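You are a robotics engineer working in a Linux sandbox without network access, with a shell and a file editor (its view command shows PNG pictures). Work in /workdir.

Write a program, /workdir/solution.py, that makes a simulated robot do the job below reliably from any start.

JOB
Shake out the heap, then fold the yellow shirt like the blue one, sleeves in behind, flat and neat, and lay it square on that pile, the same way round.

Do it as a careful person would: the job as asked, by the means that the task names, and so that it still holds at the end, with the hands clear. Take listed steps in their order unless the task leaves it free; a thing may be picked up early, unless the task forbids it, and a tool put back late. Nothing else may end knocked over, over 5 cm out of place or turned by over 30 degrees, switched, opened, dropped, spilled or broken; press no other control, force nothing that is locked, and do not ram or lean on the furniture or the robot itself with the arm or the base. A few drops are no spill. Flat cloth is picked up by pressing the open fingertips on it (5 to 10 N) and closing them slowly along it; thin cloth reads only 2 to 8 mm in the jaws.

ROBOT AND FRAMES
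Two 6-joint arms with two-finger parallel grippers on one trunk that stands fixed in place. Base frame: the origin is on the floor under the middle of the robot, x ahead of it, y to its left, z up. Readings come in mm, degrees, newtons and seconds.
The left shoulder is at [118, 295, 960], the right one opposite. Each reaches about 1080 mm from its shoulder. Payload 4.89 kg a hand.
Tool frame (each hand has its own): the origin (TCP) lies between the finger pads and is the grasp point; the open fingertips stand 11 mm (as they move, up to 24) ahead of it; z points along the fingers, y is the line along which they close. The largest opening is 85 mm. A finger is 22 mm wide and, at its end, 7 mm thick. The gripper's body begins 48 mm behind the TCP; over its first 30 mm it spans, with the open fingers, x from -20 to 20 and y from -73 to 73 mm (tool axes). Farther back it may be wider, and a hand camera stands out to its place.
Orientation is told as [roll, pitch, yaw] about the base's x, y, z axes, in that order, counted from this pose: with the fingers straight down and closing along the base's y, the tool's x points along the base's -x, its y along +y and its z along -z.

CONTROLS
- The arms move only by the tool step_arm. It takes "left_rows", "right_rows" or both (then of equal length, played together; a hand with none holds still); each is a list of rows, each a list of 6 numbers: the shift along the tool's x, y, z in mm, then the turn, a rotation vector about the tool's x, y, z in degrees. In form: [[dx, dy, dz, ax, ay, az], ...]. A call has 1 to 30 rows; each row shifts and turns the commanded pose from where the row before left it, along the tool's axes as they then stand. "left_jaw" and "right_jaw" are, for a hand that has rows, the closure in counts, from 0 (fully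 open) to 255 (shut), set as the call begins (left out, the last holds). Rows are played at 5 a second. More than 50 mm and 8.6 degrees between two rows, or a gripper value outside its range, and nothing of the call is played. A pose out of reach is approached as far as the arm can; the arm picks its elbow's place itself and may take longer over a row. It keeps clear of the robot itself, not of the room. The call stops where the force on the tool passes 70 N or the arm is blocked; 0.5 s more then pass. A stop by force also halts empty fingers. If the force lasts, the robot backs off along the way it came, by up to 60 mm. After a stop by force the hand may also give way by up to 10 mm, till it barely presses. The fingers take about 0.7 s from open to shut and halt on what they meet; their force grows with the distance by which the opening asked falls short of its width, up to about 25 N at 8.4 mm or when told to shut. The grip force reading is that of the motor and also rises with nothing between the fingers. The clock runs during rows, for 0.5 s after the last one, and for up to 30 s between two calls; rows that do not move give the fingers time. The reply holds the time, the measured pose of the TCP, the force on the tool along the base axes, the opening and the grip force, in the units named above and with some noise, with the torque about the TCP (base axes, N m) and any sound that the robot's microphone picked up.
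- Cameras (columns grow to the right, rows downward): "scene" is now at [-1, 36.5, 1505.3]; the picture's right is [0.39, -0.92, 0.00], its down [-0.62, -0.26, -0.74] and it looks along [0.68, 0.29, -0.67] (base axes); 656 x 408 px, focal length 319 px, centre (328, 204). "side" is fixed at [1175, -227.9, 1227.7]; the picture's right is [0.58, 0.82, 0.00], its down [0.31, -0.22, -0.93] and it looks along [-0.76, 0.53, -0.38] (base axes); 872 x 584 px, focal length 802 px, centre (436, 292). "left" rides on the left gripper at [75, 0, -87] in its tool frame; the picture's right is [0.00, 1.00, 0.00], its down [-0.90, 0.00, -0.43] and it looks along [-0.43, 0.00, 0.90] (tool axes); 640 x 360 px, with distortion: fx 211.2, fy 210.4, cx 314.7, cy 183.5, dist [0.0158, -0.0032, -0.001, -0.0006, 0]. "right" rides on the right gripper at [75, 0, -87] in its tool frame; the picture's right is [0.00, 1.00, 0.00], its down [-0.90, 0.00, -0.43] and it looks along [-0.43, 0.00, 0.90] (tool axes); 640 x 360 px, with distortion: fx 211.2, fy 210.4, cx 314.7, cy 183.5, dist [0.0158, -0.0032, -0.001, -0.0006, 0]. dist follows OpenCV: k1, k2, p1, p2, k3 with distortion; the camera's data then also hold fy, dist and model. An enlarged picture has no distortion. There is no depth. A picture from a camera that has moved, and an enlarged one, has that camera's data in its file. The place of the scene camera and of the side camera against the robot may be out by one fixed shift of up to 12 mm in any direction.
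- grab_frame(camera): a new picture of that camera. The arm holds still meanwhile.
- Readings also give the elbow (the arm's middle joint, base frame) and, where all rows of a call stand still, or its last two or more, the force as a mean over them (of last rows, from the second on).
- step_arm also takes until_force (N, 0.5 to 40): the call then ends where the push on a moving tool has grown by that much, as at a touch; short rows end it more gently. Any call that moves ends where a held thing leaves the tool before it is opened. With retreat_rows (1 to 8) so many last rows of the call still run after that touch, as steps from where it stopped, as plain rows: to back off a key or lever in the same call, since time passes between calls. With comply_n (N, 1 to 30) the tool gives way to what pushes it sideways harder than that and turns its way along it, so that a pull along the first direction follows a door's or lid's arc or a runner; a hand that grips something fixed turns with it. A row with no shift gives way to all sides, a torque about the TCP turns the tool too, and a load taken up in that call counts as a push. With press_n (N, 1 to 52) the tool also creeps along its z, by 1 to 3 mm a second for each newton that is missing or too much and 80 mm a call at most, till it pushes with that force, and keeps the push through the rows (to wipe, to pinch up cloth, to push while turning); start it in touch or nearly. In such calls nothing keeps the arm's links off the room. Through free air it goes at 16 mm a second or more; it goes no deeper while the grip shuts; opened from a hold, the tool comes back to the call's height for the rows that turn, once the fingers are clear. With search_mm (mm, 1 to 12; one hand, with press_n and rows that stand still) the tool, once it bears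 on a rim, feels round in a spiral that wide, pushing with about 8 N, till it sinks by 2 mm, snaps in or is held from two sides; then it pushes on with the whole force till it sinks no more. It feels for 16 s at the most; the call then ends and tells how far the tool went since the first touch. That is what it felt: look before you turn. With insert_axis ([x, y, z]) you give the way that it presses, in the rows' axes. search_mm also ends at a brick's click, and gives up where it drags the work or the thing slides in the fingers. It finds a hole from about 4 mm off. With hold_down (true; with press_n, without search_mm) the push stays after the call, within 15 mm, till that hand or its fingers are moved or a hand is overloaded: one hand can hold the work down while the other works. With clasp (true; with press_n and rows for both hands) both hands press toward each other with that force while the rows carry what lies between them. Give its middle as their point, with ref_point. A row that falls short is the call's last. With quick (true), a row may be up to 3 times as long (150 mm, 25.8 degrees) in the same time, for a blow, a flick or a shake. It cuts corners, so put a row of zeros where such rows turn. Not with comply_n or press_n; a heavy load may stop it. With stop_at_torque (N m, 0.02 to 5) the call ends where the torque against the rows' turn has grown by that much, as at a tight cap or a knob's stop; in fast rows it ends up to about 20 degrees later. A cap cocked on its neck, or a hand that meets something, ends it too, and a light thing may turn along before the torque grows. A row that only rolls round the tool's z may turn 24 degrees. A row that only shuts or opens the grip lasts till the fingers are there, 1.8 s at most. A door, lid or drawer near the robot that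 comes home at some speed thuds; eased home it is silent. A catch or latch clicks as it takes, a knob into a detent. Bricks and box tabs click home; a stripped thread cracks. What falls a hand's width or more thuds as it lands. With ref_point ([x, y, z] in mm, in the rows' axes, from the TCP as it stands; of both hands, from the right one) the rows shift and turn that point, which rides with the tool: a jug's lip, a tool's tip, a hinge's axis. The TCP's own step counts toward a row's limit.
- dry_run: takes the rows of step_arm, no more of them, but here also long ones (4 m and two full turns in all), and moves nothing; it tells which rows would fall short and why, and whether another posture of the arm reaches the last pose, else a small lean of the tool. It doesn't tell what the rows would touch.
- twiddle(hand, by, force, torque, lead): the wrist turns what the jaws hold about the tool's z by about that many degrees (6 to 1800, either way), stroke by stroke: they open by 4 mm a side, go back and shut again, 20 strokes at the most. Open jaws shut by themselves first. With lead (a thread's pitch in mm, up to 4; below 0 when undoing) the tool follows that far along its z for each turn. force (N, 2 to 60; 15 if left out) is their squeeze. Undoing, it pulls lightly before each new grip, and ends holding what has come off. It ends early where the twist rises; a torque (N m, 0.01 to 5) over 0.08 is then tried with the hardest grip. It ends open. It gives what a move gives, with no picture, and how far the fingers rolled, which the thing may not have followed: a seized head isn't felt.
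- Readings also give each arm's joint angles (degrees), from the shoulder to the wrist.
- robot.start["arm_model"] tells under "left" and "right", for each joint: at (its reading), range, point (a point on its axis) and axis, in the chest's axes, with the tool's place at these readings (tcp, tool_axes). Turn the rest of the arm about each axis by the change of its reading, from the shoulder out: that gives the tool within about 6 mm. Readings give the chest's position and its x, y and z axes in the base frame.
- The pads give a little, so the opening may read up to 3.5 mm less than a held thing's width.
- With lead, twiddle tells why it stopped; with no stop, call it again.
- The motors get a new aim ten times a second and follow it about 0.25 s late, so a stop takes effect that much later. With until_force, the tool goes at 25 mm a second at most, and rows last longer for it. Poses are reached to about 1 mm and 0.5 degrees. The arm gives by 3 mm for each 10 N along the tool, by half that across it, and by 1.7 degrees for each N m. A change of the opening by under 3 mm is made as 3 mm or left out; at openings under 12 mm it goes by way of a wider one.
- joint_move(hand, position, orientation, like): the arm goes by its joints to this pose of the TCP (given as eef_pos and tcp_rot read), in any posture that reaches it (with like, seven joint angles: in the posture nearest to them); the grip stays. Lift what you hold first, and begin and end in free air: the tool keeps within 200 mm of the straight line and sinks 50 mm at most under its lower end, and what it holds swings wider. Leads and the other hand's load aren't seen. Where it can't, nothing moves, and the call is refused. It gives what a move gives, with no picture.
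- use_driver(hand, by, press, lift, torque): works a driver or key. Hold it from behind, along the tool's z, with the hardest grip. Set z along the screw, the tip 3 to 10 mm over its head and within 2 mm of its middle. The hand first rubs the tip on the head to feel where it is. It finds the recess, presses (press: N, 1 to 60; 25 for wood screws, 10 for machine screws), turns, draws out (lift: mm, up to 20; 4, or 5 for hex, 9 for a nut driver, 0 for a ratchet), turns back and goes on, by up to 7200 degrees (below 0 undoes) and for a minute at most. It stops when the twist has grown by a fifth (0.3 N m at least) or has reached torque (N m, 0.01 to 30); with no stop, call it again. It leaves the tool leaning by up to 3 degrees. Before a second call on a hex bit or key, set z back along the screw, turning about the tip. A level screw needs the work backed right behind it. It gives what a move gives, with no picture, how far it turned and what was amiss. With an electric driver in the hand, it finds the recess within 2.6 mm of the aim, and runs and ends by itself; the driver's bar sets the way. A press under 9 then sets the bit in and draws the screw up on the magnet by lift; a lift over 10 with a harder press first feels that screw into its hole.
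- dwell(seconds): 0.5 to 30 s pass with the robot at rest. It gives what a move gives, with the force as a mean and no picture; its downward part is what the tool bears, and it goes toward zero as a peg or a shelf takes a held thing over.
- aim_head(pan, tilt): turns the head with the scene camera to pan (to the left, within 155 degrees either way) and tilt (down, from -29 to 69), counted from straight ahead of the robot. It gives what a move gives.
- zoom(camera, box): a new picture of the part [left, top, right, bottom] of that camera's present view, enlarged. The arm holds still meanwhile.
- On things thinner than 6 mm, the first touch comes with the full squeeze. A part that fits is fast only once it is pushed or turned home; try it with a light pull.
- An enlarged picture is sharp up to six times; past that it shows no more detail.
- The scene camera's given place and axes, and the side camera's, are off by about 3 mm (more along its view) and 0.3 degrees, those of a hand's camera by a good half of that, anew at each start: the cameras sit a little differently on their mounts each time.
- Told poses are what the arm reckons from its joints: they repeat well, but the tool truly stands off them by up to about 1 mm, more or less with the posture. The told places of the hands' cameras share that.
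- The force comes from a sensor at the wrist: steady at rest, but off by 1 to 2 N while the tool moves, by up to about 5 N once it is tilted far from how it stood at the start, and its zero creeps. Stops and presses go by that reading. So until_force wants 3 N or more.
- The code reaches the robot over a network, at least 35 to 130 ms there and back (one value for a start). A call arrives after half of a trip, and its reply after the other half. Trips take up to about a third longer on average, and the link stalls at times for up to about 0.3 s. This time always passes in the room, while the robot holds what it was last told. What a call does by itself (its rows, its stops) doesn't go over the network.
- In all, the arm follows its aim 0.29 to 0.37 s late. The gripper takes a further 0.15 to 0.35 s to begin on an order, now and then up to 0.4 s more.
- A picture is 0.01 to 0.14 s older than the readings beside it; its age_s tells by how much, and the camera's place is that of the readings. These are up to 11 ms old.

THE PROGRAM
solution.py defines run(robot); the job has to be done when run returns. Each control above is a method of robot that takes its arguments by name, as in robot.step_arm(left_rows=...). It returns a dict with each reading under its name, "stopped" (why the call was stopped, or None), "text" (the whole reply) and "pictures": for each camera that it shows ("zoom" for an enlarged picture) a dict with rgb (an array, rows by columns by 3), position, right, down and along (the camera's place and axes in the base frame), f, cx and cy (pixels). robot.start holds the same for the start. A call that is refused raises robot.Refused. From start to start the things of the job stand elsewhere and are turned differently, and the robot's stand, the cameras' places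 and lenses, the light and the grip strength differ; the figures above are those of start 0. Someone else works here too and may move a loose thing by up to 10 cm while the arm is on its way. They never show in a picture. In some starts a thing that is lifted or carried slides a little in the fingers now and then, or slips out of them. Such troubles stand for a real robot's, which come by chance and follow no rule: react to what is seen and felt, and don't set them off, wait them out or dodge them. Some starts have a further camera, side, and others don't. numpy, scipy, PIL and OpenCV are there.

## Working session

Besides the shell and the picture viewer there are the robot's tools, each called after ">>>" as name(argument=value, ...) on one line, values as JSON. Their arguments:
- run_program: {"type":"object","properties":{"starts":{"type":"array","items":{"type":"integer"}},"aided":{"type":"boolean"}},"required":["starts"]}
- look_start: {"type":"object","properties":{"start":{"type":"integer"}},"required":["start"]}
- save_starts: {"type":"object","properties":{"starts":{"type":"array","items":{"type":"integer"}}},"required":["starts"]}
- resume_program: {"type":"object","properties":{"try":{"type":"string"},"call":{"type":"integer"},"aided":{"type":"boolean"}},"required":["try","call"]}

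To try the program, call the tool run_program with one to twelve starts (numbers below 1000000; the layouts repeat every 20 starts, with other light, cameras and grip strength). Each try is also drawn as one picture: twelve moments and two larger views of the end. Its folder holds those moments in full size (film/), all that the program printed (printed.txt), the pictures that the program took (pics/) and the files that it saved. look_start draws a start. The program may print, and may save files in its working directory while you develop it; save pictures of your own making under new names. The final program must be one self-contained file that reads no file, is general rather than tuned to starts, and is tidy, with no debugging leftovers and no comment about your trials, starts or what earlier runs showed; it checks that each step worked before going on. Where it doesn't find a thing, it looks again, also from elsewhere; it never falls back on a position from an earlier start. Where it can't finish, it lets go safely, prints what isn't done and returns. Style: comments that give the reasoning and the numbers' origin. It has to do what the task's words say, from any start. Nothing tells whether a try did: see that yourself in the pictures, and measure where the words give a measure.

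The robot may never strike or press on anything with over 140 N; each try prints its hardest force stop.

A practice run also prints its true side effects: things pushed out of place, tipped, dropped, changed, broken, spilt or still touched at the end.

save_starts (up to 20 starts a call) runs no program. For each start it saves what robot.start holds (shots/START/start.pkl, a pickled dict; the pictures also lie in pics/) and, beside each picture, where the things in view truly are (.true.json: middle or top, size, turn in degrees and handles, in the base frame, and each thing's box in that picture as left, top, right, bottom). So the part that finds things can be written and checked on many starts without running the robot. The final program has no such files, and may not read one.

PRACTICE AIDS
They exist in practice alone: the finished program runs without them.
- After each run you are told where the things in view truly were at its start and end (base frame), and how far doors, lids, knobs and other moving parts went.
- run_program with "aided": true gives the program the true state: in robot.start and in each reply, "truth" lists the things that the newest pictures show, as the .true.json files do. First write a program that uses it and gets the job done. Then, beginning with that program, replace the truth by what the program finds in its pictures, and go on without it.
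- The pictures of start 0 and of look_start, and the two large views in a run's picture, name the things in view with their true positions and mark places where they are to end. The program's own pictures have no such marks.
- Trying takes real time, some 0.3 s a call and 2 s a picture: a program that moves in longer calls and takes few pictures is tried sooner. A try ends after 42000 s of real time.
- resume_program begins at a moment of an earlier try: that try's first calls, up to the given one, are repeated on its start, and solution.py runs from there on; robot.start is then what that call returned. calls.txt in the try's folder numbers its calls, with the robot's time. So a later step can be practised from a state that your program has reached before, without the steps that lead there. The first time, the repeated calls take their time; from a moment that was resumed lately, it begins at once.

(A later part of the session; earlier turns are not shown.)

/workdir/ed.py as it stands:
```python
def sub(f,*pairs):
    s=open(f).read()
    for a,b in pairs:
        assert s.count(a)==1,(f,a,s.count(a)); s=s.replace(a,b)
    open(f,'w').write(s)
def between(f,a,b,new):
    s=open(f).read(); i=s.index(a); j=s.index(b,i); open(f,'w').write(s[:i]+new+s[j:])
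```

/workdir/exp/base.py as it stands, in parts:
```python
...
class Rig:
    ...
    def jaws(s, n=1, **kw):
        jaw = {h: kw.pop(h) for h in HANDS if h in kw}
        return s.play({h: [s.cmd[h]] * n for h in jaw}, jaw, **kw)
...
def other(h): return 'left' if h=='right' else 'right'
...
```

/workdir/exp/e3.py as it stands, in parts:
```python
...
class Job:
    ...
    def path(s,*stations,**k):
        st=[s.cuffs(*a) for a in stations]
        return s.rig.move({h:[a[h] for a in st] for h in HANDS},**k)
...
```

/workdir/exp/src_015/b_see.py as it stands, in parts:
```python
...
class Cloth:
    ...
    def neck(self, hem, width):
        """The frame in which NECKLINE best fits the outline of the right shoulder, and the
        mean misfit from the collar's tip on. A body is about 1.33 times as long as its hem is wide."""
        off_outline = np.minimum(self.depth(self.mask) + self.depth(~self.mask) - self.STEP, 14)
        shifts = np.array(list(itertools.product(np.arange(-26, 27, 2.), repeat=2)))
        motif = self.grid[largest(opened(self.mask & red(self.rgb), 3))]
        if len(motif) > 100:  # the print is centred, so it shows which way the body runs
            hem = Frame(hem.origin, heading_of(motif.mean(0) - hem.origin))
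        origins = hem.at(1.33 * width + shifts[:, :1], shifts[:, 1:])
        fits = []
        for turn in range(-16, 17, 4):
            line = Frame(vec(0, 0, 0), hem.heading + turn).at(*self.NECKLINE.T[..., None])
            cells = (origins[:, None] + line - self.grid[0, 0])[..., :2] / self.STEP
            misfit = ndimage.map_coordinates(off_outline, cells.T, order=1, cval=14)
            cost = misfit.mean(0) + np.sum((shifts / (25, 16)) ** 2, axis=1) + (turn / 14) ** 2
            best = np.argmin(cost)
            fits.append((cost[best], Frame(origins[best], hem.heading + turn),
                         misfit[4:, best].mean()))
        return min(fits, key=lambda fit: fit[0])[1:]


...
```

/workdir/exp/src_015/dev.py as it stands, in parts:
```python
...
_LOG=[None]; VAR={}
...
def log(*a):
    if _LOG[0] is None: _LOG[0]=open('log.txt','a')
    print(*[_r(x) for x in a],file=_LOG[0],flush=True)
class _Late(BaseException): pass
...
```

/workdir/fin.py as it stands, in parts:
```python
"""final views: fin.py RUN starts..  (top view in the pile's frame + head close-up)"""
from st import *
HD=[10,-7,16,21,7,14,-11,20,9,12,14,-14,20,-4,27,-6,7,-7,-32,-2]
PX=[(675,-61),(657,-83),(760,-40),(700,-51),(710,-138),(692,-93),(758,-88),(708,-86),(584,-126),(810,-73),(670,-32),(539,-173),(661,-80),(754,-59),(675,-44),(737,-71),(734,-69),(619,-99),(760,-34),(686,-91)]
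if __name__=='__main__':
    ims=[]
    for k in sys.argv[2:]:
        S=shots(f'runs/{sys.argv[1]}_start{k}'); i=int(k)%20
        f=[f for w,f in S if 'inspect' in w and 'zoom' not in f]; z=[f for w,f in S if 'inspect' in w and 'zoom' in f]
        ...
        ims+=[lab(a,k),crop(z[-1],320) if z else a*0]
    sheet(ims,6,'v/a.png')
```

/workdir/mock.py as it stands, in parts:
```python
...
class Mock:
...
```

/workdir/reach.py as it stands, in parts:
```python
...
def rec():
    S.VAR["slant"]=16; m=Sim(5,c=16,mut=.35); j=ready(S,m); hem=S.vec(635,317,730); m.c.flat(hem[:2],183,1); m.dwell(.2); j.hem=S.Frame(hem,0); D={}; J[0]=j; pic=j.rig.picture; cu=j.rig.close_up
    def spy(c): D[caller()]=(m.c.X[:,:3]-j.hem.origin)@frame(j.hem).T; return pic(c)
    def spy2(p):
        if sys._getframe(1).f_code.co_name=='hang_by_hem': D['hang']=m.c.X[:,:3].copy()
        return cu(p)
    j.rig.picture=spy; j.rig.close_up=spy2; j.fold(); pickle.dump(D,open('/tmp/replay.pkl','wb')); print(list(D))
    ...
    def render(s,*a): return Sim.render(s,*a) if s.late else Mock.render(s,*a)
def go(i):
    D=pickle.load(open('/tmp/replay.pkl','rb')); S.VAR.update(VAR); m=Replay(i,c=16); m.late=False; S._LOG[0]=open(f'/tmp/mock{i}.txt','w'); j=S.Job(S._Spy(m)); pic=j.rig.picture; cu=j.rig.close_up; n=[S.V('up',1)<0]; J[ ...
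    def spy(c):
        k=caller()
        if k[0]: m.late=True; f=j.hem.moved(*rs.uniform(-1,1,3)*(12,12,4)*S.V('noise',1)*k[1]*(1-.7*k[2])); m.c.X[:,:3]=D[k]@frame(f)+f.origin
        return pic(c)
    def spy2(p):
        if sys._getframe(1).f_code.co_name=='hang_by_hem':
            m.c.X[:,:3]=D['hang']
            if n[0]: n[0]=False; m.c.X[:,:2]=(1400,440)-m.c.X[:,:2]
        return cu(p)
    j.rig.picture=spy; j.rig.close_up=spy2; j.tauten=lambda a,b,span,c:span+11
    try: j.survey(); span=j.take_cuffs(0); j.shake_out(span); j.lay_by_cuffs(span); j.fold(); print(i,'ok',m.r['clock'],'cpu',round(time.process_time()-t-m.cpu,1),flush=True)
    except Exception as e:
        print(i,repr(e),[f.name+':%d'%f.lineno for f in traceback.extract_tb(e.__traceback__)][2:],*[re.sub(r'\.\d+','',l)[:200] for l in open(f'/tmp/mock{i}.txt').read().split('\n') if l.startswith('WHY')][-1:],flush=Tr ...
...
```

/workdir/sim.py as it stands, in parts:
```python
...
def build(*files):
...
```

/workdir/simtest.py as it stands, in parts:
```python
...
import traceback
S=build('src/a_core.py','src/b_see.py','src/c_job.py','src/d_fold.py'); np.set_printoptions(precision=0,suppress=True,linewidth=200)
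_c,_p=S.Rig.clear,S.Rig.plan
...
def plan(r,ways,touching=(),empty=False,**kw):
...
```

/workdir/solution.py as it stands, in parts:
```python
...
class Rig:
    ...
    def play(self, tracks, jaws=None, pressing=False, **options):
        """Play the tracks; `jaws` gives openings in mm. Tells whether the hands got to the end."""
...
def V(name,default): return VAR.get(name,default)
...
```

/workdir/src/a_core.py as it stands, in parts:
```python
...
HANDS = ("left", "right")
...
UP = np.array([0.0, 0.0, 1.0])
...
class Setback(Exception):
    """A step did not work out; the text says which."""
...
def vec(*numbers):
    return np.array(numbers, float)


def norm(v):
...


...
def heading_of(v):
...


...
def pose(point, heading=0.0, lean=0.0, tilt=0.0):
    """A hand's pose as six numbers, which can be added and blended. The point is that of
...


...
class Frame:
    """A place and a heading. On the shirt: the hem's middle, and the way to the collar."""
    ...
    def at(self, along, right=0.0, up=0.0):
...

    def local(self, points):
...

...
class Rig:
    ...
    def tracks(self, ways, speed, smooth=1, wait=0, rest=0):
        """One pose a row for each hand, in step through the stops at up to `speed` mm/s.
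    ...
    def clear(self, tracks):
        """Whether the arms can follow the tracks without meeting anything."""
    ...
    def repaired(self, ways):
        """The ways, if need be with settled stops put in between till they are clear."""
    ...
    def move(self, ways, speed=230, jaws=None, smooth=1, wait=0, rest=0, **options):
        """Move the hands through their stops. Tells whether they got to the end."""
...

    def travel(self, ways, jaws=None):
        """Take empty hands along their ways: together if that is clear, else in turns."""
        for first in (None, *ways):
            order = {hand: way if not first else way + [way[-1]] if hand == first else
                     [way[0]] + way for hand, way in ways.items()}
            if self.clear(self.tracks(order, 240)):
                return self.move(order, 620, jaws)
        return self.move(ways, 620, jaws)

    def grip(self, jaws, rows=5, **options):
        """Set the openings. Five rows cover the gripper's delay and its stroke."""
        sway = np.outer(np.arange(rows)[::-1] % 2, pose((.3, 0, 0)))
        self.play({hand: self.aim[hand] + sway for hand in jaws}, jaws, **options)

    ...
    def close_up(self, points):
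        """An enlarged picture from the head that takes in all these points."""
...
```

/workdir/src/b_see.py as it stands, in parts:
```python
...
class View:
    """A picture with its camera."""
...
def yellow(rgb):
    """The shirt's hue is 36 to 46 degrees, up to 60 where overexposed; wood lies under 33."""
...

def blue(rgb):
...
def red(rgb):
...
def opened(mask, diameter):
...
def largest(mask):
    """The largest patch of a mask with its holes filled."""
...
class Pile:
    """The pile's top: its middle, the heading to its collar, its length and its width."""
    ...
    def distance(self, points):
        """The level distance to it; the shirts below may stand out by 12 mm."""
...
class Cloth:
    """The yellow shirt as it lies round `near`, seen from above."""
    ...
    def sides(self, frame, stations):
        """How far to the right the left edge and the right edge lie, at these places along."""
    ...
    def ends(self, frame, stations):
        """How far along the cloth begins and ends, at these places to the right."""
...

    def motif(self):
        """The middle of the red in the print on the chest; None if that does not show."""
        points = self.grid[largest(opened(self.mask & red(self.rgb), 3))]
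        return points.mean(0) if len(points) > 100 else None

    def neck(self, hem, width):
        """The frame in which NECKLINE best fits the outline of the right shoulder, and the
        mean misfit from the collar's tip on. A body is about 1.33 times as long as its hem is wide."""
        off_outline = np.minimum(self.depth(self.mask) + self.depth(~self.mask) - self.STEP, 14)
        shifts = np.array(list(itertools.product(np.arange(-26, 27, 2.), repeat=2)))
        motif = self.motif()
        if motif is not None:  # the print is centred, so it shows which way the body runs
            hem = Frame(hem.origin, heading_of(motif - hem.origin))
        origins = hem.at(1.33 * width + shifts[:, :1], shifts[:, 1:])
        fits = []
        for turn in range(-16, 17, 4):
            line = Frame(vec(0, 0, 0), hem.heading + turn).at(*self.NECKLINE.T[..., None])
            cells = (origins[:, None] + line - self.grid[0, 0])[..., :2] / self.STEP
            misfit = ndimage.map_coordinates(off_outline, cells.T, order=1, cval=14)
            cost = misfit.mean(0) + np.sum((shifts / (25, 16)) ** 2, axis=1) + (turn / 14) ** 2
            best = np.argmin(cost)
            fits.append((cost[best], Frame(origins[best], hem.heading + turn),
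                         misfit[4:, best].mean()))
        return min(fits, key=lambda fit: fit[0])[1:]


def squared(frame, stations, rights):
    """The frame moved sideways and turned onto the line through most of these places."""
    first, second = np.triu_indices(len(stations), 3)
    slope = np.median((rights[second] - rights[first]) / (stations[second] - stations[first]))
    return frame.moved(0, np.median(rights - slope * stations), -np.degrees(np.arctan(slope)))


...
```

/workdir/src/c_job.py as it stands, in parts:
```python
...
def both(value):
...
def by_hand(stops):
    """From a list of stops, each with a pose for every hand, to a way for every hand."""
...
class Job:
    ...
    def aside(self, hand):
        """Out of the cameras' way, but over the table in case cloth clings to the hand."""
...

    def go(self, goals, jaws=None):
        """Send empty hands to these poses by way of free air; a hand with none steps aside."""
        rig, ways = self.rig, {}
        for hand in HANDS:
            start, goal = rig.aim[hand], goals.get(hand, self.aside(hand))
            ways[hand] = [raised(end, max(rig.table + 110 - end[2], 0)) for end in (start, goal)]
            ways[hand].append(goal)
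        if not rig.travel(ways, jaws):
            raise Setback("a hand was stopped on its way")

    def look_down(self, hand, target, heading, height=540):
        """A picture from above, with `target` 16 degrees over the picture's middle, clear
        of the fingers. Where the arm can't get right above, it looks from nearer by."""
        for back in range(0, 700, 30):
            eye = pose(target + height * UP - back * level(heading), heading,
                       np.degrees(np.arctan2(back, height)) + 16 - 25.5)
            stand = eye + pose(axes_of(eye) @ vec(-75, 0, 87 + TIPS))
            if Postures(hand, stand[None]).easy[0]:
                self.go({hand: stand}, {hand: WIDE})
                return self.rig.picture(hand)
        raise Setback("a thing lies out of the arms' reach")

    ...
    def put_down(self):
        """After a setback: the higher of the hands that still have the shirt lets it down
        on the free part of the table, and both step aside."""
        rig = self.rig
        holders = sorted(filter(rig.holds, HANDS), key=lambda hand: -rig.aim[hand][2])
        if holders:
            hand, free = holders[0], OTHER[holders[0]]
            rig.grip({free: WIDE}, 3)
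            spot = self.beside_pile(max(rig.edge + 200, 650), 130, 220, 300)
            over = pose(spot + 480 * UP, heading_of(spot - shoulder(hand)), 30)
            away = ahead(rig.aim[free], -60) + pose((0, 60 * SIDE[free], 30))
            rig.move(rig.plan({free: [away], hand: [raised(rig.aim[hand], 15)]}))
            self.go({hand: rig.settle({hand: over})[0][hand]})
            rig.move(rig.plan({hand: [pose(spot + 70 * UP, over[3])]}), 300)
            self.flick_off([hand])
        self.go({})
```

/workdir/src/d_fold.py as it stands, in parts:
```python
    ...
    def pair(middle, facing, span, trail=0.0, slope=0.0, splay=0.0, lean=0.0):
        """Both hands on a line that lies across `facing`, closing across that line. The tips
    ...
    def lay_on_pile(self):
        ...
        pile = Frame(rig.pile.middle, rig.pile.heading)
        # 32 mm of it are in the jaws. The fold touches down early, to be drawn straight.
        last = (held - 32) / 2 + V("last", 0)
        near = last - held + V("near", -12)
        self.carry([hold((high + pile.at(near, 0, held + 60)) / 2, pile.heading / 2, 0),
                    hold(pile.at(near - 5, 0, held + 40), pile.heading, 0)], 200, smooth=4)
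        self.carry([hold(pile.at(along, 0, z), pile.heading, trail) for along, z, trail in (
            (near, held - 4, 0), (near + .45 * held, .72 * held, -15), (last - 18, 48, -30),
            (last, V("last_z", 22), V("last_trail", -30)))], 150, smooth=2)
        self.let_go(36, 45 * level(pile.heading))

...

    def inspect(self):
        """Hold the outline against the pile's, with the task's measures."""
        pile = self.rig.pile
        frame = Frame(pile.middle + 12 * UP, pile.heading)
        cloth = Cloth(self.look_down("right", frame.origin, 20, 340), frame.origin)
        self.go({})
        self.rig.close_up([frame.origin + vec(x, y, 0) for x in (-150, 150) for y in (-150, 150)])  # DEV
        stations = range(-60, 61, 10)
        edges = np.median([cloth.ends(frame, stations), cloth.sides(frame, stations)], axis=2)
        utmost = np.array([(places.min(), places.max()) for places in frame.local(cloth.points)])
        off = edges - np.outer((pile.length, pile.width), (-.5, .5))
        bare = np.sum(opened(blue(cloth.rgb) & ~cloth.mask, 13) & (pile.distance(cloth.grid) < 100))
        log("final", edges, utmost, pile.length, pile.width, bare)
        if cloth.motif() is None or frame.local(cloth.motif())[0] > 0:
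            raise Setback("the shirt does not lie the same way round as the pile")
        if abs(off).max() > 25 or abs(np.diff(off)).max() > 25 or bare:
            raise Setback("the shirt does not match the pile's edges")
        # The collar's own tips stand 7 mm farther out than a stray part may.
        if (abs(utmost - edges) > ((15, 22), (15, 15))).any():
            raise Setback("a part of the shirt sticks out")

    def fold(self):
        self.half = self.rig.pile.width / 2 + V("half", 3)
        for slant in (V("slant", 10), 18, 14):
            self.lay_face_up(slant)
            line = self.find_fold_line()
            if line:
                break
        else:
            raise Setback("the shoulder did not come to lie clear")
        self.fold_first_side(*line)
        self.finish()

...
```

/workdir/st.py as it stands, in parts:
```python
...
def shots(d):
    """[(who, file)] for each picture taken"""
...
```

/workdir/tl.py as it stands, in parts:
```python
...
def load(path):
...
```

View /workdir/v/a.png

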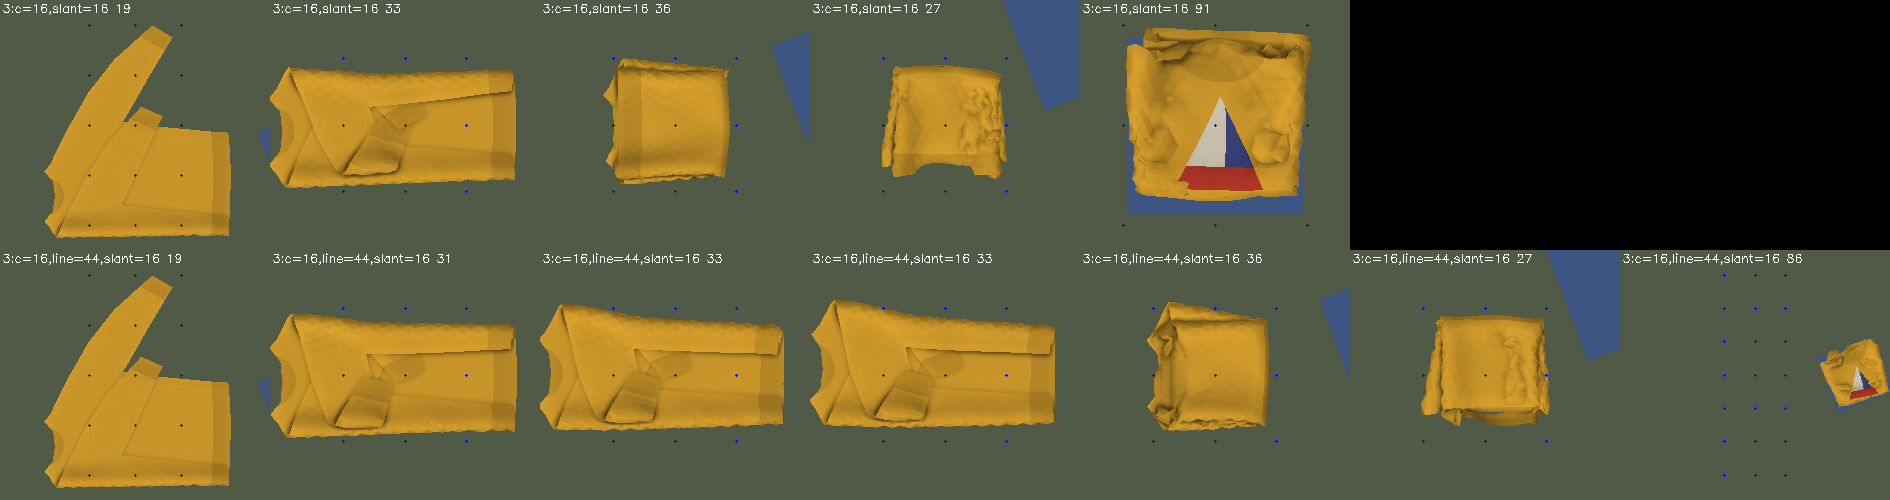

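```bash
cd /workdir; export OMP_NUM_THREADS=1 OPENBLAS_NUM_THREADS=1; python3 - <<'E'
from ed import *
between('src/b_see.py',"    def motif(self):","    def neck(self",'''    def take_in_print(self):
        """Where the print runs over a fold it leaves a bay in the yellow, which this fills.
        Returns the print's points."""
        corners = cv2.convexHull(cv2.findNonZero(self.mask.astype(np.uint8)))
        hull = cv2.fillConvexPoly(np.zeros(self.mask.shape, np.uint8), corners, 1) > 0
        motif = largest(opened(hull & ~yellow(self.rgb), 5))
        self.mask |= motif
        self.points = self.grid[self.mask]
        return self.grid[motif]

''')
sub('src/b_see.py',("""        motif = self.motif()
        if motif is not None:  # the print is centred, so it shows which way the body runs
            hem = Frame(hem.origin, heading_of(motif - hem.origin))
""","""        motif = self.grid[largest(opened(self.mask & red(self.rgb), 3))]
        if len(motif) > 100:  # the print is centred, so it shows which way the body runs
            hem = Frame(hem.origin, heading_of(motif.mean(0) - hem.origin))
"""),
("""def squared(frame, stations, rights):""",'''def fault_on_pile(view, pile):
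    """What is amiss with the shirt on the pile by the task's measures; None if nothing is."""
    frame = Frame(pile.middle + 12 * UP, pile.heading)
    cloth = Cloth(view, frame.origin)
    motif, stations = cloth.take_in_print(), range(-54, 55, 9)
    edges = np.median([cloth.ends(frame, stations), cloth.sides(frame, stations)], axis=2)
    utmost = np.array([(places.min(), places.max()) for places in frame.local(cloth.points)])
    off = edges - np.outer((pile.length, pile.width), (-.5, .5))
    uncovered = opened(blue(cloth.rgb) & ~cloth.mask, 15) & (pile.distance(cloth.grid) < 100)
    log("final", edges, utmost, pile.length, pile.width, uncovered.sum(), len(motif), frame.local(motif.mean(0)))
    if abs(off).max() > 25 or abs(np.diff(off)).max() > 25 or uncovered.any():
        return "the shirt does not match the pile's edges"
    # The collar's own tips stand 7 mm farther out than a stray part may.
    if (abs(utmost - edges) > ((15, 22), (15, 15))).any():
        return "a part of the shirt sticks out"
    # The print lies in the middle, below the collar.
    if len(motif) < 200 or norm(motif.mean(0) - frame.at(-.28 * pile.length)) > 35:
        return "the shirt does not lie the same way round as the pile"
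    return None


def squared(frame, stations, rights):'''))
between('src/d_fold.py',"    def inspect(self):","    def fold(self):",'''    def inspect(self):
        view = self.look_down("right", self.rig.pile.middle, 20, 350)
        self.go({})
        self.rig.close_up([self.rig.pile.middle + vec(x, y, 0) for x in (-150, 150) for y in (-150, 150)])  # DEV
        fault = fault_on_pile(view, self.rig.pile)
        if fault:
            raise Setback(fault)

''')
E
cat > judge.py <<'E'
"""the program's own final check on saved pictures: judge.py RUN starts"""
from fin import *
from sim import build
S=build('src/a_core.py','src/b_see.py'); S._LOG[0]=sys.stdout
for k in sys.argv[2:]:
    i=int(k)%20
    for f in [f for w,f in shots(f'runs/{sys.argv[1]}_start{k}') if 'inspect' in w and 'zoom' not in f]:
        print(k,end=' '); r=S.fault_on_pile(S.View(load(f)),S.Pile(S.vec(*PX[i],781),HD[i],183,184))
        if r: print('   ',r)
E
python3 judge.py 015 20 21 22 25 28 30 31 32 34 36 37 39
```

```text
Traceback (most recent call last):
  File "/workdir/judge.py", line 4, in <module>
    S=build('src/a_core.py','src/b_see.py'); S._LOG[0]=sys.stdout
  File "/workdir/sim.py", line 114, in build
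    S=types.ModuleType('S'); sys.modules['S']=S; exec(compile(src,'solution.py','exec'),S.__dict__); S._LOG[0]=open('/dev/null','w'); return S
                                                 ~~~~^^^^^^^^^^^^^^^^^^^^^^^^^^^^^^^^^^^^^^^^^^^^^^
  File "solution.py", line 691, in <module>
    _run=run
         ^^^
NameError: name 'run' is not defined
```

```bash
cd /workdir; export OMP_NUM_THREADS=1 OPENBLAS_NUM_THREADS=1; sed -i "s#'src/b_see.py')#'src/b_see.py','src/c_job.py','src/d_fold.py')#" judge.py; python3 judge.py 015 20 21 22 25 28 30 31 32 34 36 37 39; sed -i 's/m=Sim(5,c=16,mut=.35); j=ready(S,m); hem=S.vec(635,317,730)/m=Sim(3,c=16,mut=.35); j=ready(S,m); hem=S.vec(672,359,730)/' reach.py; timeout 500 python3 reach.py rec 2>&1 | tail -3
```

```text
20 final [[-92.0, 80.2], [-78.1, 84.6]] [[-95.3, 87.7], [-80.1, 89.7]] 183 184 0 698 [-42.86, 5.29]
21 final [[-95.9, 72.7], [-79.9, 81.1]] [[-97.1, 83.2], [-89.7, 87.9]] 183 184 0 907 [-67.92, 1.25]
22 final [[-84.1, 92.9], [-81.0, 88.7]] [[-85.7, 94.8], [-90.4, 92.3]] 183 184 0 731 [-61.07, 12.3]
25 final [[-77.1, 67.0], [-78.6, 86.8]] [[-87.3, 72.3], [-83.0, 94.6]] 183 184 0 355 [-55.74, 22.04]
    the shirt does not match the pile's edges
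28 final [[-102.8, 65.8], [-89.1, 75.3]] [[-107.1, 69.1], [-92.2, 79.4]] 183 184 0 1024 [-70.8, -13.33]
    the shirt does not match the pile's edges
30 final [[-85.9, 66.9], [-76.2, 88.3]] [[-90.7, 81.5], [-83.5, 100.0]] 183 184 0 901 [-54.02, 20.84]
    the shirt does not match the pile's edges
31 final [[-87.8, 72.3], [-83.9, 81.0]] [[-88.3, 75.7], [-88.3, 88.3]] 183 184 0 977 [-58.15, 5.63]
32 final [[-83.4, 64.2], [-95.7, 96.4]] [[-86.8, 73.5], [-101.0, 98.7]] 183 184 0 796 [-53.18, 23.79]
    the shirt does not match the pile's edges
34 final [[-93.0, 61.5], [-86.8, 88.6]] [[-121.1, 68.5], [-148.0, 90.7]] 183 184 0 719 [-59.04, 12.01]
    the shirt does not match the pile's edges
36 final [[-81.9, 67.7], [-84.8, 84.3]] [[-84.9, 83.9], [-90.6, 93.2]] 183 184 0 1149 [-51.64, 11.33]
    the shirt does not match the pile's edges
37 final [[-98.9, 67.3], [-78.9, 80.9]] [[-99.9, 73.1], [-85.5, 90.1]] 183 184 0 997 [-66.76, 11.06]
39 final [[-104.9, 64.3], [-79.8, 84.4]] [[-107.2, 67.1], [-91.8, 86.8]] 183 184 0 831 [-80.01, 0.11]
    the shirt does not match the pile's edges
[('hang_by_hem', True, False), 'hang', ('find_fold_line', True, False), ('fold_second_side', True, False), ('tuck_in', True, False), ('fold_in_half', False, False), ('bring_to_edge', True, False), ('bring_to_edge', True, True), (None, True, True), ('clamp', False, True), ('inspect', True, True)]
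```

```bash
cd /workdir; export OMP_NUM_THREADS=1 OPENBLAS_NUM_THREADS=1; python3 - <<'E'
from ed import *
sub('src/b_see.py',("motif = largest(opened(hull & ~yellow(self.rgb), 5))","motif = largest(~opened(~opened(hull & ~yellow(self.rgb), 3), 5))"))
sub('reach.py',("""        if sys._getframe(1).f_code.co_name=='hang_by_hem':
            m.c.X""","""        if sys._getframe(1).f_code.co_name=='lay_on_pile': m.c.X[:,0]+=3000
        if sys._getframe(1).f_code.co_name=='hang_by_hem':
            m.c.X"""),("j.tauten=lambda a,b,span,c:span+11","j.tauten=lambda a,b,span,c:span+11; hook(j,m,i)"),
("def go(i):","""def hook(j,m,i):
    if not S.V('drop',0): return
    import copy; play=j.rig.play
    def spy(*a,**k):
        o=play(*a,**k); m2=Mock(i); m2.p=dict(m.p); m2.r=copy.deepcopy({a:b for a,b in m.r.items() if a!='pictures'}); j2=copy.copy(j); j2.rig=r=copy.copy(j.rig); del r.play; r.robot=m2; r.aim=dict(r.aim); r.jaws=dict(r.jaws)
        if S.V('drop',0) in H: r.jaws[S.V('drop',0)]=1
        try: j2.put_down()
        except Exception as e: print(i,'DROP',[x.name for x in traceback.extract_stack() if x.filename=='solution.py'][-3:],repr(e)[:40],[f.line[:28] for f in traceback.extract_tb(e.__traceback__)][1:2],*[re.sub(r'\\.\\d+','',l)[:150] for l in open(f'/tmp/mock{i}.txt').read().split('\\n') if l.startswith('WHY')][-1:],flush=True)
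        return o
    j.rig.play=spy
def go(i):"""))
E
for a in seed=0 seed=1,up=-1; do timeout 200 python3 reach.py $a 2>&1 | grep -v " ok " | cut -c1-330 | head -6; done; timeout 300 python3 reach.py drop=1 3 11 2>&1 | cut -c1-330 | head -30
```

```text
1 Setback("the shirt does not match the pile's edges") ['finish:1489', 'inspect:1470'] WHY reach left 0 4 [743, -23, 804, 83, -15, 30] 816
0 Setback("the shirt does not match the pile's edges") ['finish:1489', 'inspect:1470'] WHY reach right 1 4 [781, -113, 811, 100, 15, 30] 812
3 Setback("the shirt does not match the pile's edges") ['finish:1489', 'inspect:1470'] WHY reach right 3 4 [824, -77, 862, 110, 15, 15] 817
2 Setback('the shirt does not lie as it was put down') ['finish:1489', 'inspect:1468', 'fault_on_pile:615', 'sides:573', 'limits:568'] WHY reach right 0 4 [857, -83, 804, 106, 39, 15] 819
5 Setback('the shirt does not lie as it was put down') ['finish:1489', 'inspect:1468', 'fault_on_pile:615', 'sides:573', 'limits:568'] WHY reach right 0 4 [783, -142, 804, 104, 15, 30] 811
6 Setback('the shirt does not lie as it was put down') ['finish:1489', 'inspect:1468', 'fault_on_pile:615', 'sides:573', 'limits:568'] WHY reach right 1 4 [840, -174, 811, 79, 15, 30] 815
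1 Setback("the shirt does not match the pile's edges") ['finish:1489', 'inspect:1470'] WHY reach left 0 4 [741, -23, 804, 83, -15, 30] 815
0 Setback('the shirt does not lie as it was put down') ['finish:1489', 'inspect:1468', 'fault_on_pile:615', 'sides:573', 'limits:568'] WHY reach right 1 4 [784, -112, 811, 100, 15, 30] 815
2 Setback('the shirt does not lie as it was put down') ['finish:1489', 'inspect:1468', 'fault_on_pile:615', 'sides:573', 'limits:568'] WHY reach right 0 4 [858, -84, 804, 105, 33, 15] 821
3 Setback('a part of the shirt sticks out') ['finish:1489', 'inspect:1470'] WHY reach right 3 4 [823, -77, 862, 110, 15, 15] 816
5 Setback('the shirt does not lie as it was put down') ['finish:1489', 'inspect:1468', 'fault_on_pile:615', 'sides:573', 'limits:568'] WHY reach right 0 4 [785, -142, 804, 104, 15, 30] 813
6 Setback('the shirt does not lie as it was put down') ['finish:1489', 'inspect:1468', 'fault_on_pile:615', 'sides:573', 'limits:568'] WHY reach right 1 4 [844, -173, 811, 79, 15, 30] 819
3 DROP ['go', 'travel', 'move'] AttributeError("'NoneType' object has no ['spot = self.beside_pile(max(']
3 DROP ['survey', 'feel_height'] AttributeError("'NoneType' object has no ['spot = self.beside_pile(max(']
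3 DROP ['go', 'travel', 'move'] AttributeError("'NoneType' object has no ['spot = self.beside_pile(max(']
3 DROP ['survey', 'feel_edge', 'move'] AttributeError("'NoneType' object has no ['spot = self.beside_pile(max(']
3 DROP ['survey', 'feel_edge', 'move'] AttributeError("'NoneType' object has no ['spot = self.beside_pile(max(']
3 DROP ['survey', 'feel_edge', 'move'] AttributeError("'NoneType' object has no ['spot = self.beside_pile(max(']
11 DROP ['go', 'travel', 'move'] AttributeError("'NoneType' object has no ['spot = self.beside_pile(max(']
11 DROP ['survey', 'feel_height'] AttributeError("'NoneType' object has no ['spot = self.beside_pile(max(']
3 DROP ['go', 'travel', 'move'] AttributeError("'NoneType' object has no ['spot = self.beside_pile(max(']
11 DROP ['go', 'travel', 'move'] AttributeError("'NoneType' object has no ['spot = self.beside_pile(max(']
11 DROP ['survey', 'feel_edge', 'move'] AttributeError("'NoneType' object has no ['spot = self.beside_pile(max(']
11 DROP ['survey', 'feel_edge', 'move'] AttributeError("'NoneType' object has no ['spot = self.beside_pile(max(']
11 DROP ['survey', 'feel_edge', 'move'] AttributeError("'NoneType' object has no ['spot = self.beside_pile(max(']
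11 DROP ['go', 'travel', 'move'] AttributeError("'NoneType' object has no ['spot = self.beside_pile(max(']
3 DROP ['go', 'travel', 'move'] AttributeError("'NoneType' object has no ['spot = self.beside_pile(max(']
3 DROP ['survey', 'feel_height'] AttributeError("'NoneType' object has no ['spot = self.beside_pile(max(']
3 DROP ['go', 'travel', 'move'] AttributeError("'NoneType' object has no ['spot = self.beside_pile(max(']
11 DROP ['go', 'travel', 'move'] AttributeError("'NoneType' object has no ['spot = self.beside_pile(max(']
11 DROP ['survey', 'feel_height'] AttributeError("'NoneType' object has no ['spot = self.beside_pile(max(']
11 DROP ['go', 'travel', 'move'] AttributeError("'NoneType' object has no ['spot = self.beside_pile(max(']
11 DROP ['take_cuffs', 'lift_heap', 'move'] Setback('the arms found no clear way') ['self.go({hand: rig.settle({h'] WHY reach left 0 12 [519, 253, 1274, -20, 61, 0] 394
11 DROP ['fold_first_side', 'let_go', 'move'] Setback('the arms found no clear way') ['self.go({})'] WHY reach left 1 11 [493, 384, 867, 79, 5, -39] 159
3 Setback("the shirt does not match the pile's edges") ['finish:1489', 'inspect:1470'] WHY reach right 3 4 [824, -77, 862, 110, 15, 15] 817
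11 DROP ['lay_on_pile', 'clamp', 'move'] Setback('the arms found no clear way') ['self.go({})'] WHY reach left 2 16 [369, 182, 862, 81, -9, -21] 193
11 DROP ['lay_on_pile', 'clamp', 'move'] Setback('the arms found no clear way') ['self.go({})'] WHY reach left 4 17 [413, 219, 877, 76, -15, -25] 195
11 DROP ['lay_on_pile', 'clamp', 'move'] Setback('the arms found no clear way') ['self.go({})'] WHY reach left 3 16 [418, 211, 874, 77, -15, -25] 196
11 DROP ['lay_on_pile', 'clamp', 'move'] Setback('the arms found no clear way') ['self.go({})'] WHY reach left 2 16 [399, 171, 857, 83, -14, -27] 179
11 DROP ['lay_on_pile', 'clamp', 'move'] Setback('the arms found no clear way') ['self.go({})'] WHY reach left 2 16 [387, 168, 856, 84, -14, -28] 170
11 DROP ['lay_on_pile', 'clamp', 'move'] Setback('the arms found no clear way') ['self.go({hand: rig.settle({h'] WHY reach left 1 14 [349, 209, 844, 88, 6, -28] 181
11 Setback("the shirt does not match the pile's edges") ['finish:1489', 'inspect:1470'] WHY reach left 2 4 [654, -129, 836, 76, -15, 30] 811
```

```bash
cd /workdir; export OMP_NUM_THREADS=1 OPENBLAS_NUM_THREADS=1; python3 - <<'E'
from ed import *
between('src/c_job.py',"    def go(self, goals","    def look_down",'''    def go(self, goals, jaws=None):
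        """Send the hands to these poses by way of free air; a hand with none steps aside.
        If the straight way leads too near an arm's own base, they go round farther out."""
        rig = self.rig
        for out, up in ((0, 110), (570, 170), (640, 280)):
            ways = {}
            for hand in HANDS:
                ends = rig.aim[hand], goals.get(hand, self.aside(hand))
                ways[hand] = [end + pose((max(out - end[0], 0), 0, max(rig.table + up - end[2], 0)))
                              for end in ends] + [ends[1]]
            ways = rig.in_turns(ways)
            if ways:
                break
        if not rig.move(ways, 620, jaws):
            raise Setback("a hand was stopped on its way")

''')
between('src/a_core.py',"    def travel(self","    def grip(self",'''    def in_turns(self, ways):
        """The ways for both hands at once if that is clear, else for one after the other."""
        for first in (None, *ways):
            order = {hand: way if not first else way + [way[-1]] if hand == first else
                     [way[0]] + way for hand, way in ways.items()}
            if self.clear(self.tracks(order, 240)):
                return order
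        return self.repaired(ways)

''')
sub('src/c_job.py',("        if holders:\n","        if holders and rig.pile:\n"))
sub('reach.py',("hook(j,m,i)\n    try","hook(j,m,i); S.fault_on_pile=lambda *a:None\n    try"))
E
for a in seed=0 seed=1,up=-1; do timeout 200 python3 reach.py $a 2>&1 | grep -v " ok " | cut -c1-330 | head -6; done; for i in 2 6 9 13 18 15 4; do echo -n "$i"; grep -h "lay_on_pile>let_go>grip" /tmp/mock$i.txt | sed -E 's/.*real=[0-9]+//; s/F\[[^]]*\]//g'; done; grep -c "pat_flat step" /tmp/mock?.txt /tmp/mock1?.txt | cut -d: -f2 | tr '\n' ' '; for d in 1 '"left"' '"right"'; do timeout 150 python3 reach.py drop=$d 9 11 8 18 2>&1 | grep -v " ok " | cut -c1-300 | head -6; done
```

```text
2 | l [805, 53, 824] [31, 13, 114]  w36.00000000000001 | r [842, -103, 823] [18, -32, 96]  w36.00000000000001 
6 | l [833, -15, 822] [19, 37, 91]  w36.00000000000001 | r [809, -174, 824] [31, -13, 72]  w36.00000000000001 
9 | l [856, 17, 825] [16, 20, 108]  w36.00000000000001 | r [882, -134, 827] [0, -15, 102]  w36.00000000000001 
13 | l [820, 13, 826] [16, 14, 90]  w36.00000000000001 | r [815, -140, 823] [32, -18, 75]  w36.00000000000001 
18 | l [848, 2, 828] [0, 9, 58]  w36.00000000000001 | r [778, -132, 824] [31, -13, 50]  w36.00000000000001 
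15 | l [801, 0, 826] [16, 14, 88]  w36.00000000000001 | r [791, -153, 824] [31, -13, 76]  w36.00000000000001 
4 | l [761, -52, 823] [32, 18, 108]  w36.00000000000001 | r [780, -207, 824] [31, -13, 89]  w36.00000000000001 
3 3 3 3 3 3 3 3 3 3 3 3 3 3 3 3 3 3 3 3 
```

>>> save_starts(starts=[40,42,43,44,46,47,49,51,52,53,55,58])

```text
shots/40: start.pkl, pics/000_scene.true.json, pics/000_right.true.json, pics/000_left.true.json, pics/000_side.true.json
shots/42: start.pkl, pics/000_scene.true.json, pics/000_right.true.json, pics/000_left.true.json, pics/000_side.true.json
shots/43: start.pkl, pics/000_scene.true.json, pics/000_right.true.json, pics/000_left.true.json, pics/000_side.true.json
shots/44: start.pkl, pics/000_scene.true.json, pics/000_right.true.json, pics/000_left.true.json, pics/000_side.true.json
shots/46: start.pkl, pics/000_scene.true.json, pics/000_right.true.json, pics/000_left.true.json, pics/000_side.true.json
shots/47: start.pkl, pics/000_scene.true.json, pics/000_right.true.json, pics/000_left.true.json, pics/000_side.true.json
shots/49: start.pkl, pics/000_scene.true.json, pics/000_right.true.json, pics/000_left.true.json, pics/000_side.true.json
shots/51: start.pkl, pics/000_scene.true.json, pics/000_right.true.json, pics/000_left.true.json, pics/000_side.true.json
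shots/52: start.pkl, pics/000_scene.true.json, pics/000_right.true.json, pics/000_left.true.json, pics/000_side.true.json
shots/53: start.pkl, pics/000_scene.true.json, pics/000_right.true.json, pics/000_left.true.json, pics/000_side.true.json
shots/55: start.pkl, pics/000_scene.true.json, pics/000_right.true.json, pics/000_left.true.json, pics/000_side.true.json
shots/58: start.pkl, pics/000_scene.true.json, pics/000_right.true.json, pics/000_left.true.json, pics/000_side.true.json
```

```bash
cd /workdir; export OMP_NUM_THREADS=1 OPENBLAS_NUM_THREADS=1; python3 - <<'E'
from ed import *
sub('src/d_fold.py',('V("last_trail", -30)))], 150, smooth=2)','V("last_trail", -30)))], 150, down=V("last_down", True), smooth=2)'))
E
timeout 200 python3 reach.py seed=2 2>&1 | grep -v " ok " | cut -c1-330 | head -6; for i in 2 6 9 13 18 15 4; do echo -n "$i"; grep -h "lay_on_pile>let_go" /tmp/mock$i.txt | sed -E 's/.*real=[0-9]+//; s/F\[[^]]*\] w[0-9.]+//g' | tr '\n' ' '; echo; done
```

```text
2 | l [805, 52, 824] [31, 13, 114]  | r [842, -102, 823] [18, -32, 96]    | l [854, 73, 881] [34, 28, 124]  | r [889, -88, 884] [0, -33, 106]   
6 | l [831, -14, 822] [19, 37, 91]  | r [807, -174, 824] [31, -13, 71]    | l [879, -24, 882] [0, 39, 79]  | r [857, -191, 881] [34, -28, 61]   
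9 | l [855, 18, 825] [16, 20, 108]  | r [882, -135, 827] [0, -15, 102]    | l [905, 36, 882] [19, 37, 114]  | r [929, -125, 886] [-16, -14, 106]   
13 | l [823, 25, 818] [39, 38, 113]  | r [814, -142, 823] [32, -18, 75]    | l [872, 23, 878] [23, 49, 104]  | r [862, -145, 885] [16, -20, 80]   
18 | l [848, 4, 827] [0, 15, 58]  | r [777, -131, 824] [31, -13, 50]    | l [889, -21, 886] [-16, 14, 54]  | r [822, -160, 884] [31, -13, 50]   
15 | l [809, 9, 818] [39, 38, 111]  | r [795, -152, 824] [31, -13, 76]    | l [858, 5, 878] [23, 49, 102]  | r [846, -165, 881] [34, -28, 66]   
4 | l [761, -52, 823] [32, 18, 108]  | r [780, -207, 824] [31, -13, 89]    | l [812, -39, 880] [37, 33, 119]  | r [828, -201, 886] [16, -14, 93]   
```

```bash
cd /workdir; export OMP_NUM_THREADS=1 OPENBLAS_NUM_THREADS=1; sed -i 's/ down=V("last_down", True),//' src/d_fold.py; cat > src/vars.py <<'E'


_P4=[(-55,-18),(-55,18),(-25,18),(-25,-18)]
VARS={40:dict(line=8,extra='stroke',level=1),42:dict(line=20,short=-3,near=-20,extra='spread'),43:dict(line=30,half=5,second=3,level=1,pats=_P4,extra='back'),
 44:dict(line=20,half=1,short=6,near=-6,extra='stroke',sz=18),46:dict(line=30,level=1,reach=150,extra='spread'),49:dict(line=20,near=-16,extra='pats'),
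 58:dict(line=14,level=1,half=4,second=4,pats=_P4,extra='back'),55:dict(line=36,second=-4,level=1,both=99,extra='redo'),
 47:dict(fail='shake_out',line=20,level=1),52:dict(fail='find_fold_line',line=26),53:dict(fail='tauten',line=20,level=1),51:dict(fail='lay_by_cuffs',line=26,level=1)}
def _failing(name):
    f=getattr(Job,name)
    def g(self,*a):
        o=f(self,*a)
        if VAR.get('fail')==name: del VAR['fail']; raise Setback('planned')
        if VAR.get('end')==name: raise _Late()
        return o
    setattr(Job,name,g)
for _n in('shake_out','find_fold_line','tauten','lay_by_cuffs'): _failing(_n)
_pat,_ins=Job.pat_flat,Job.inspect
def inspect(self):
    try: _ins(self)
    except Setback as e: log('FAULT',e)
def _before(self,places): inspect(self); _pat(self,places)
def _extra(self):
    inspect(self); rig=self.rig; p=Frame(rig.pile.middle,rig.pile.heading); x=V('extra',0)
    if x=='redo': VAR['end']='find_fold_line'; raise Setback('planned')
    try:
        if x=='pats': VAR['pat_z']=8; _pat(self,_P4)
        if x in('stroke','back'):
            z=V('sz',24); a,b=(-62,10) if x=='stroke' else (-20,-85)
            w=rig.plan(by_hand([self.pair(p.at(u,0,h),p.heading,104,splay=12) for u,h in((a,60),(a,z),(b,z),(b,60))]),range(4),True)
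            self.go({h:w[h][0] for h in w},both(14)); rig.move(w,80,pressing=True)
        if x=='spread':
            w=rig.plan(by_hand([self.pair(p.at(-45,0,h),p.heading,104,splay=12) for h in(60,20,12,60)]),range(4),True)
            self.go({h:w[h][0] for h in w},both(14)); rig.move({h:w[h][1:2] for h in w},80,pressing=True); rig.move({h:w[h][2:3] for h in w},20,both(80),wait=1,rest=1,pressing=True); rig.move({h:w[h][3:] for h in w},100)
    except Exception: log(_tb.format_exc())
    if x: inspect(self)
Job.pat_flat,Job.inspect=_before,_extra
E
sed "s#'src/d_fold.py')#'src/d_fold.py','src/vars.py')#" simtest.py > /tmp/simtest.py; cp reach.py /tmp/reach2.py; for x in stroke back spread pats; do (cd /tmp; timeout 100 python3 -c "
import sys; sys.path[:0]=['/tmp','/workdir']; sys.argv=['r','level=1,both=99,extra=\"$x\"','0','2','3','6','9','18']; __name__='__main__'; exec(open('/tmp/reach2.py').read())" 2>&1 | cut -c1-200 | tr '\n' ';'); grep -l Traceback /tmp/mock*.txt; echo; done; timeout 200 python3 reach.py seed=5,level=1,both=99,half=5,second=4,line=30 2>&1 | grep -v " ok " | cut -c1-330 | head -6
```

```text
0 ok 211.4 cpu 1.9;2 ok 238.4 cpu 2.0;3 ok 211.2 cpu 1.7;6 ok 211.2 cpu 1.7;9 ok 211.4 cpu 1.6;18 ok 211.4 cpu 1.7;
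0 ok 211.3 cpu 1.5;2 ok 238.3 cpu 1.7;3 ok 211.1 cpu 1.4;6 ok 211.1 cpu 1.4;9 ok 211.3 cpu 1.4;18 ok 211.1 cpu 1.4;
0 ok 212.9 cpu 1.5;2 ok 239.9 cpu 1.8;3 ok 212.4 cpu 1.6;6 ok 212.4 cpu 1.5;9 ok 212.9 cpu 1.6;18 ok 212.9 cpu 1.6;
0 ok 217.3 cpu 1.9;2 ok 244.3 cpu 2.1;3 ok 217.4 cpu 1.6;6 ok 217.4 cpu 1.7;9 ok 217.3 cpu 1.6;18 ok 217.4 cpu 1.8;
```

```bash
cd /workdir; ./mk.sh 11500 src/a_core.py src/b_see.py src/c_job.py src/d_fold.py src/vars.py; python3 -c "import solution"; cp -r src exp/src_016
```

```text
(no output)
```

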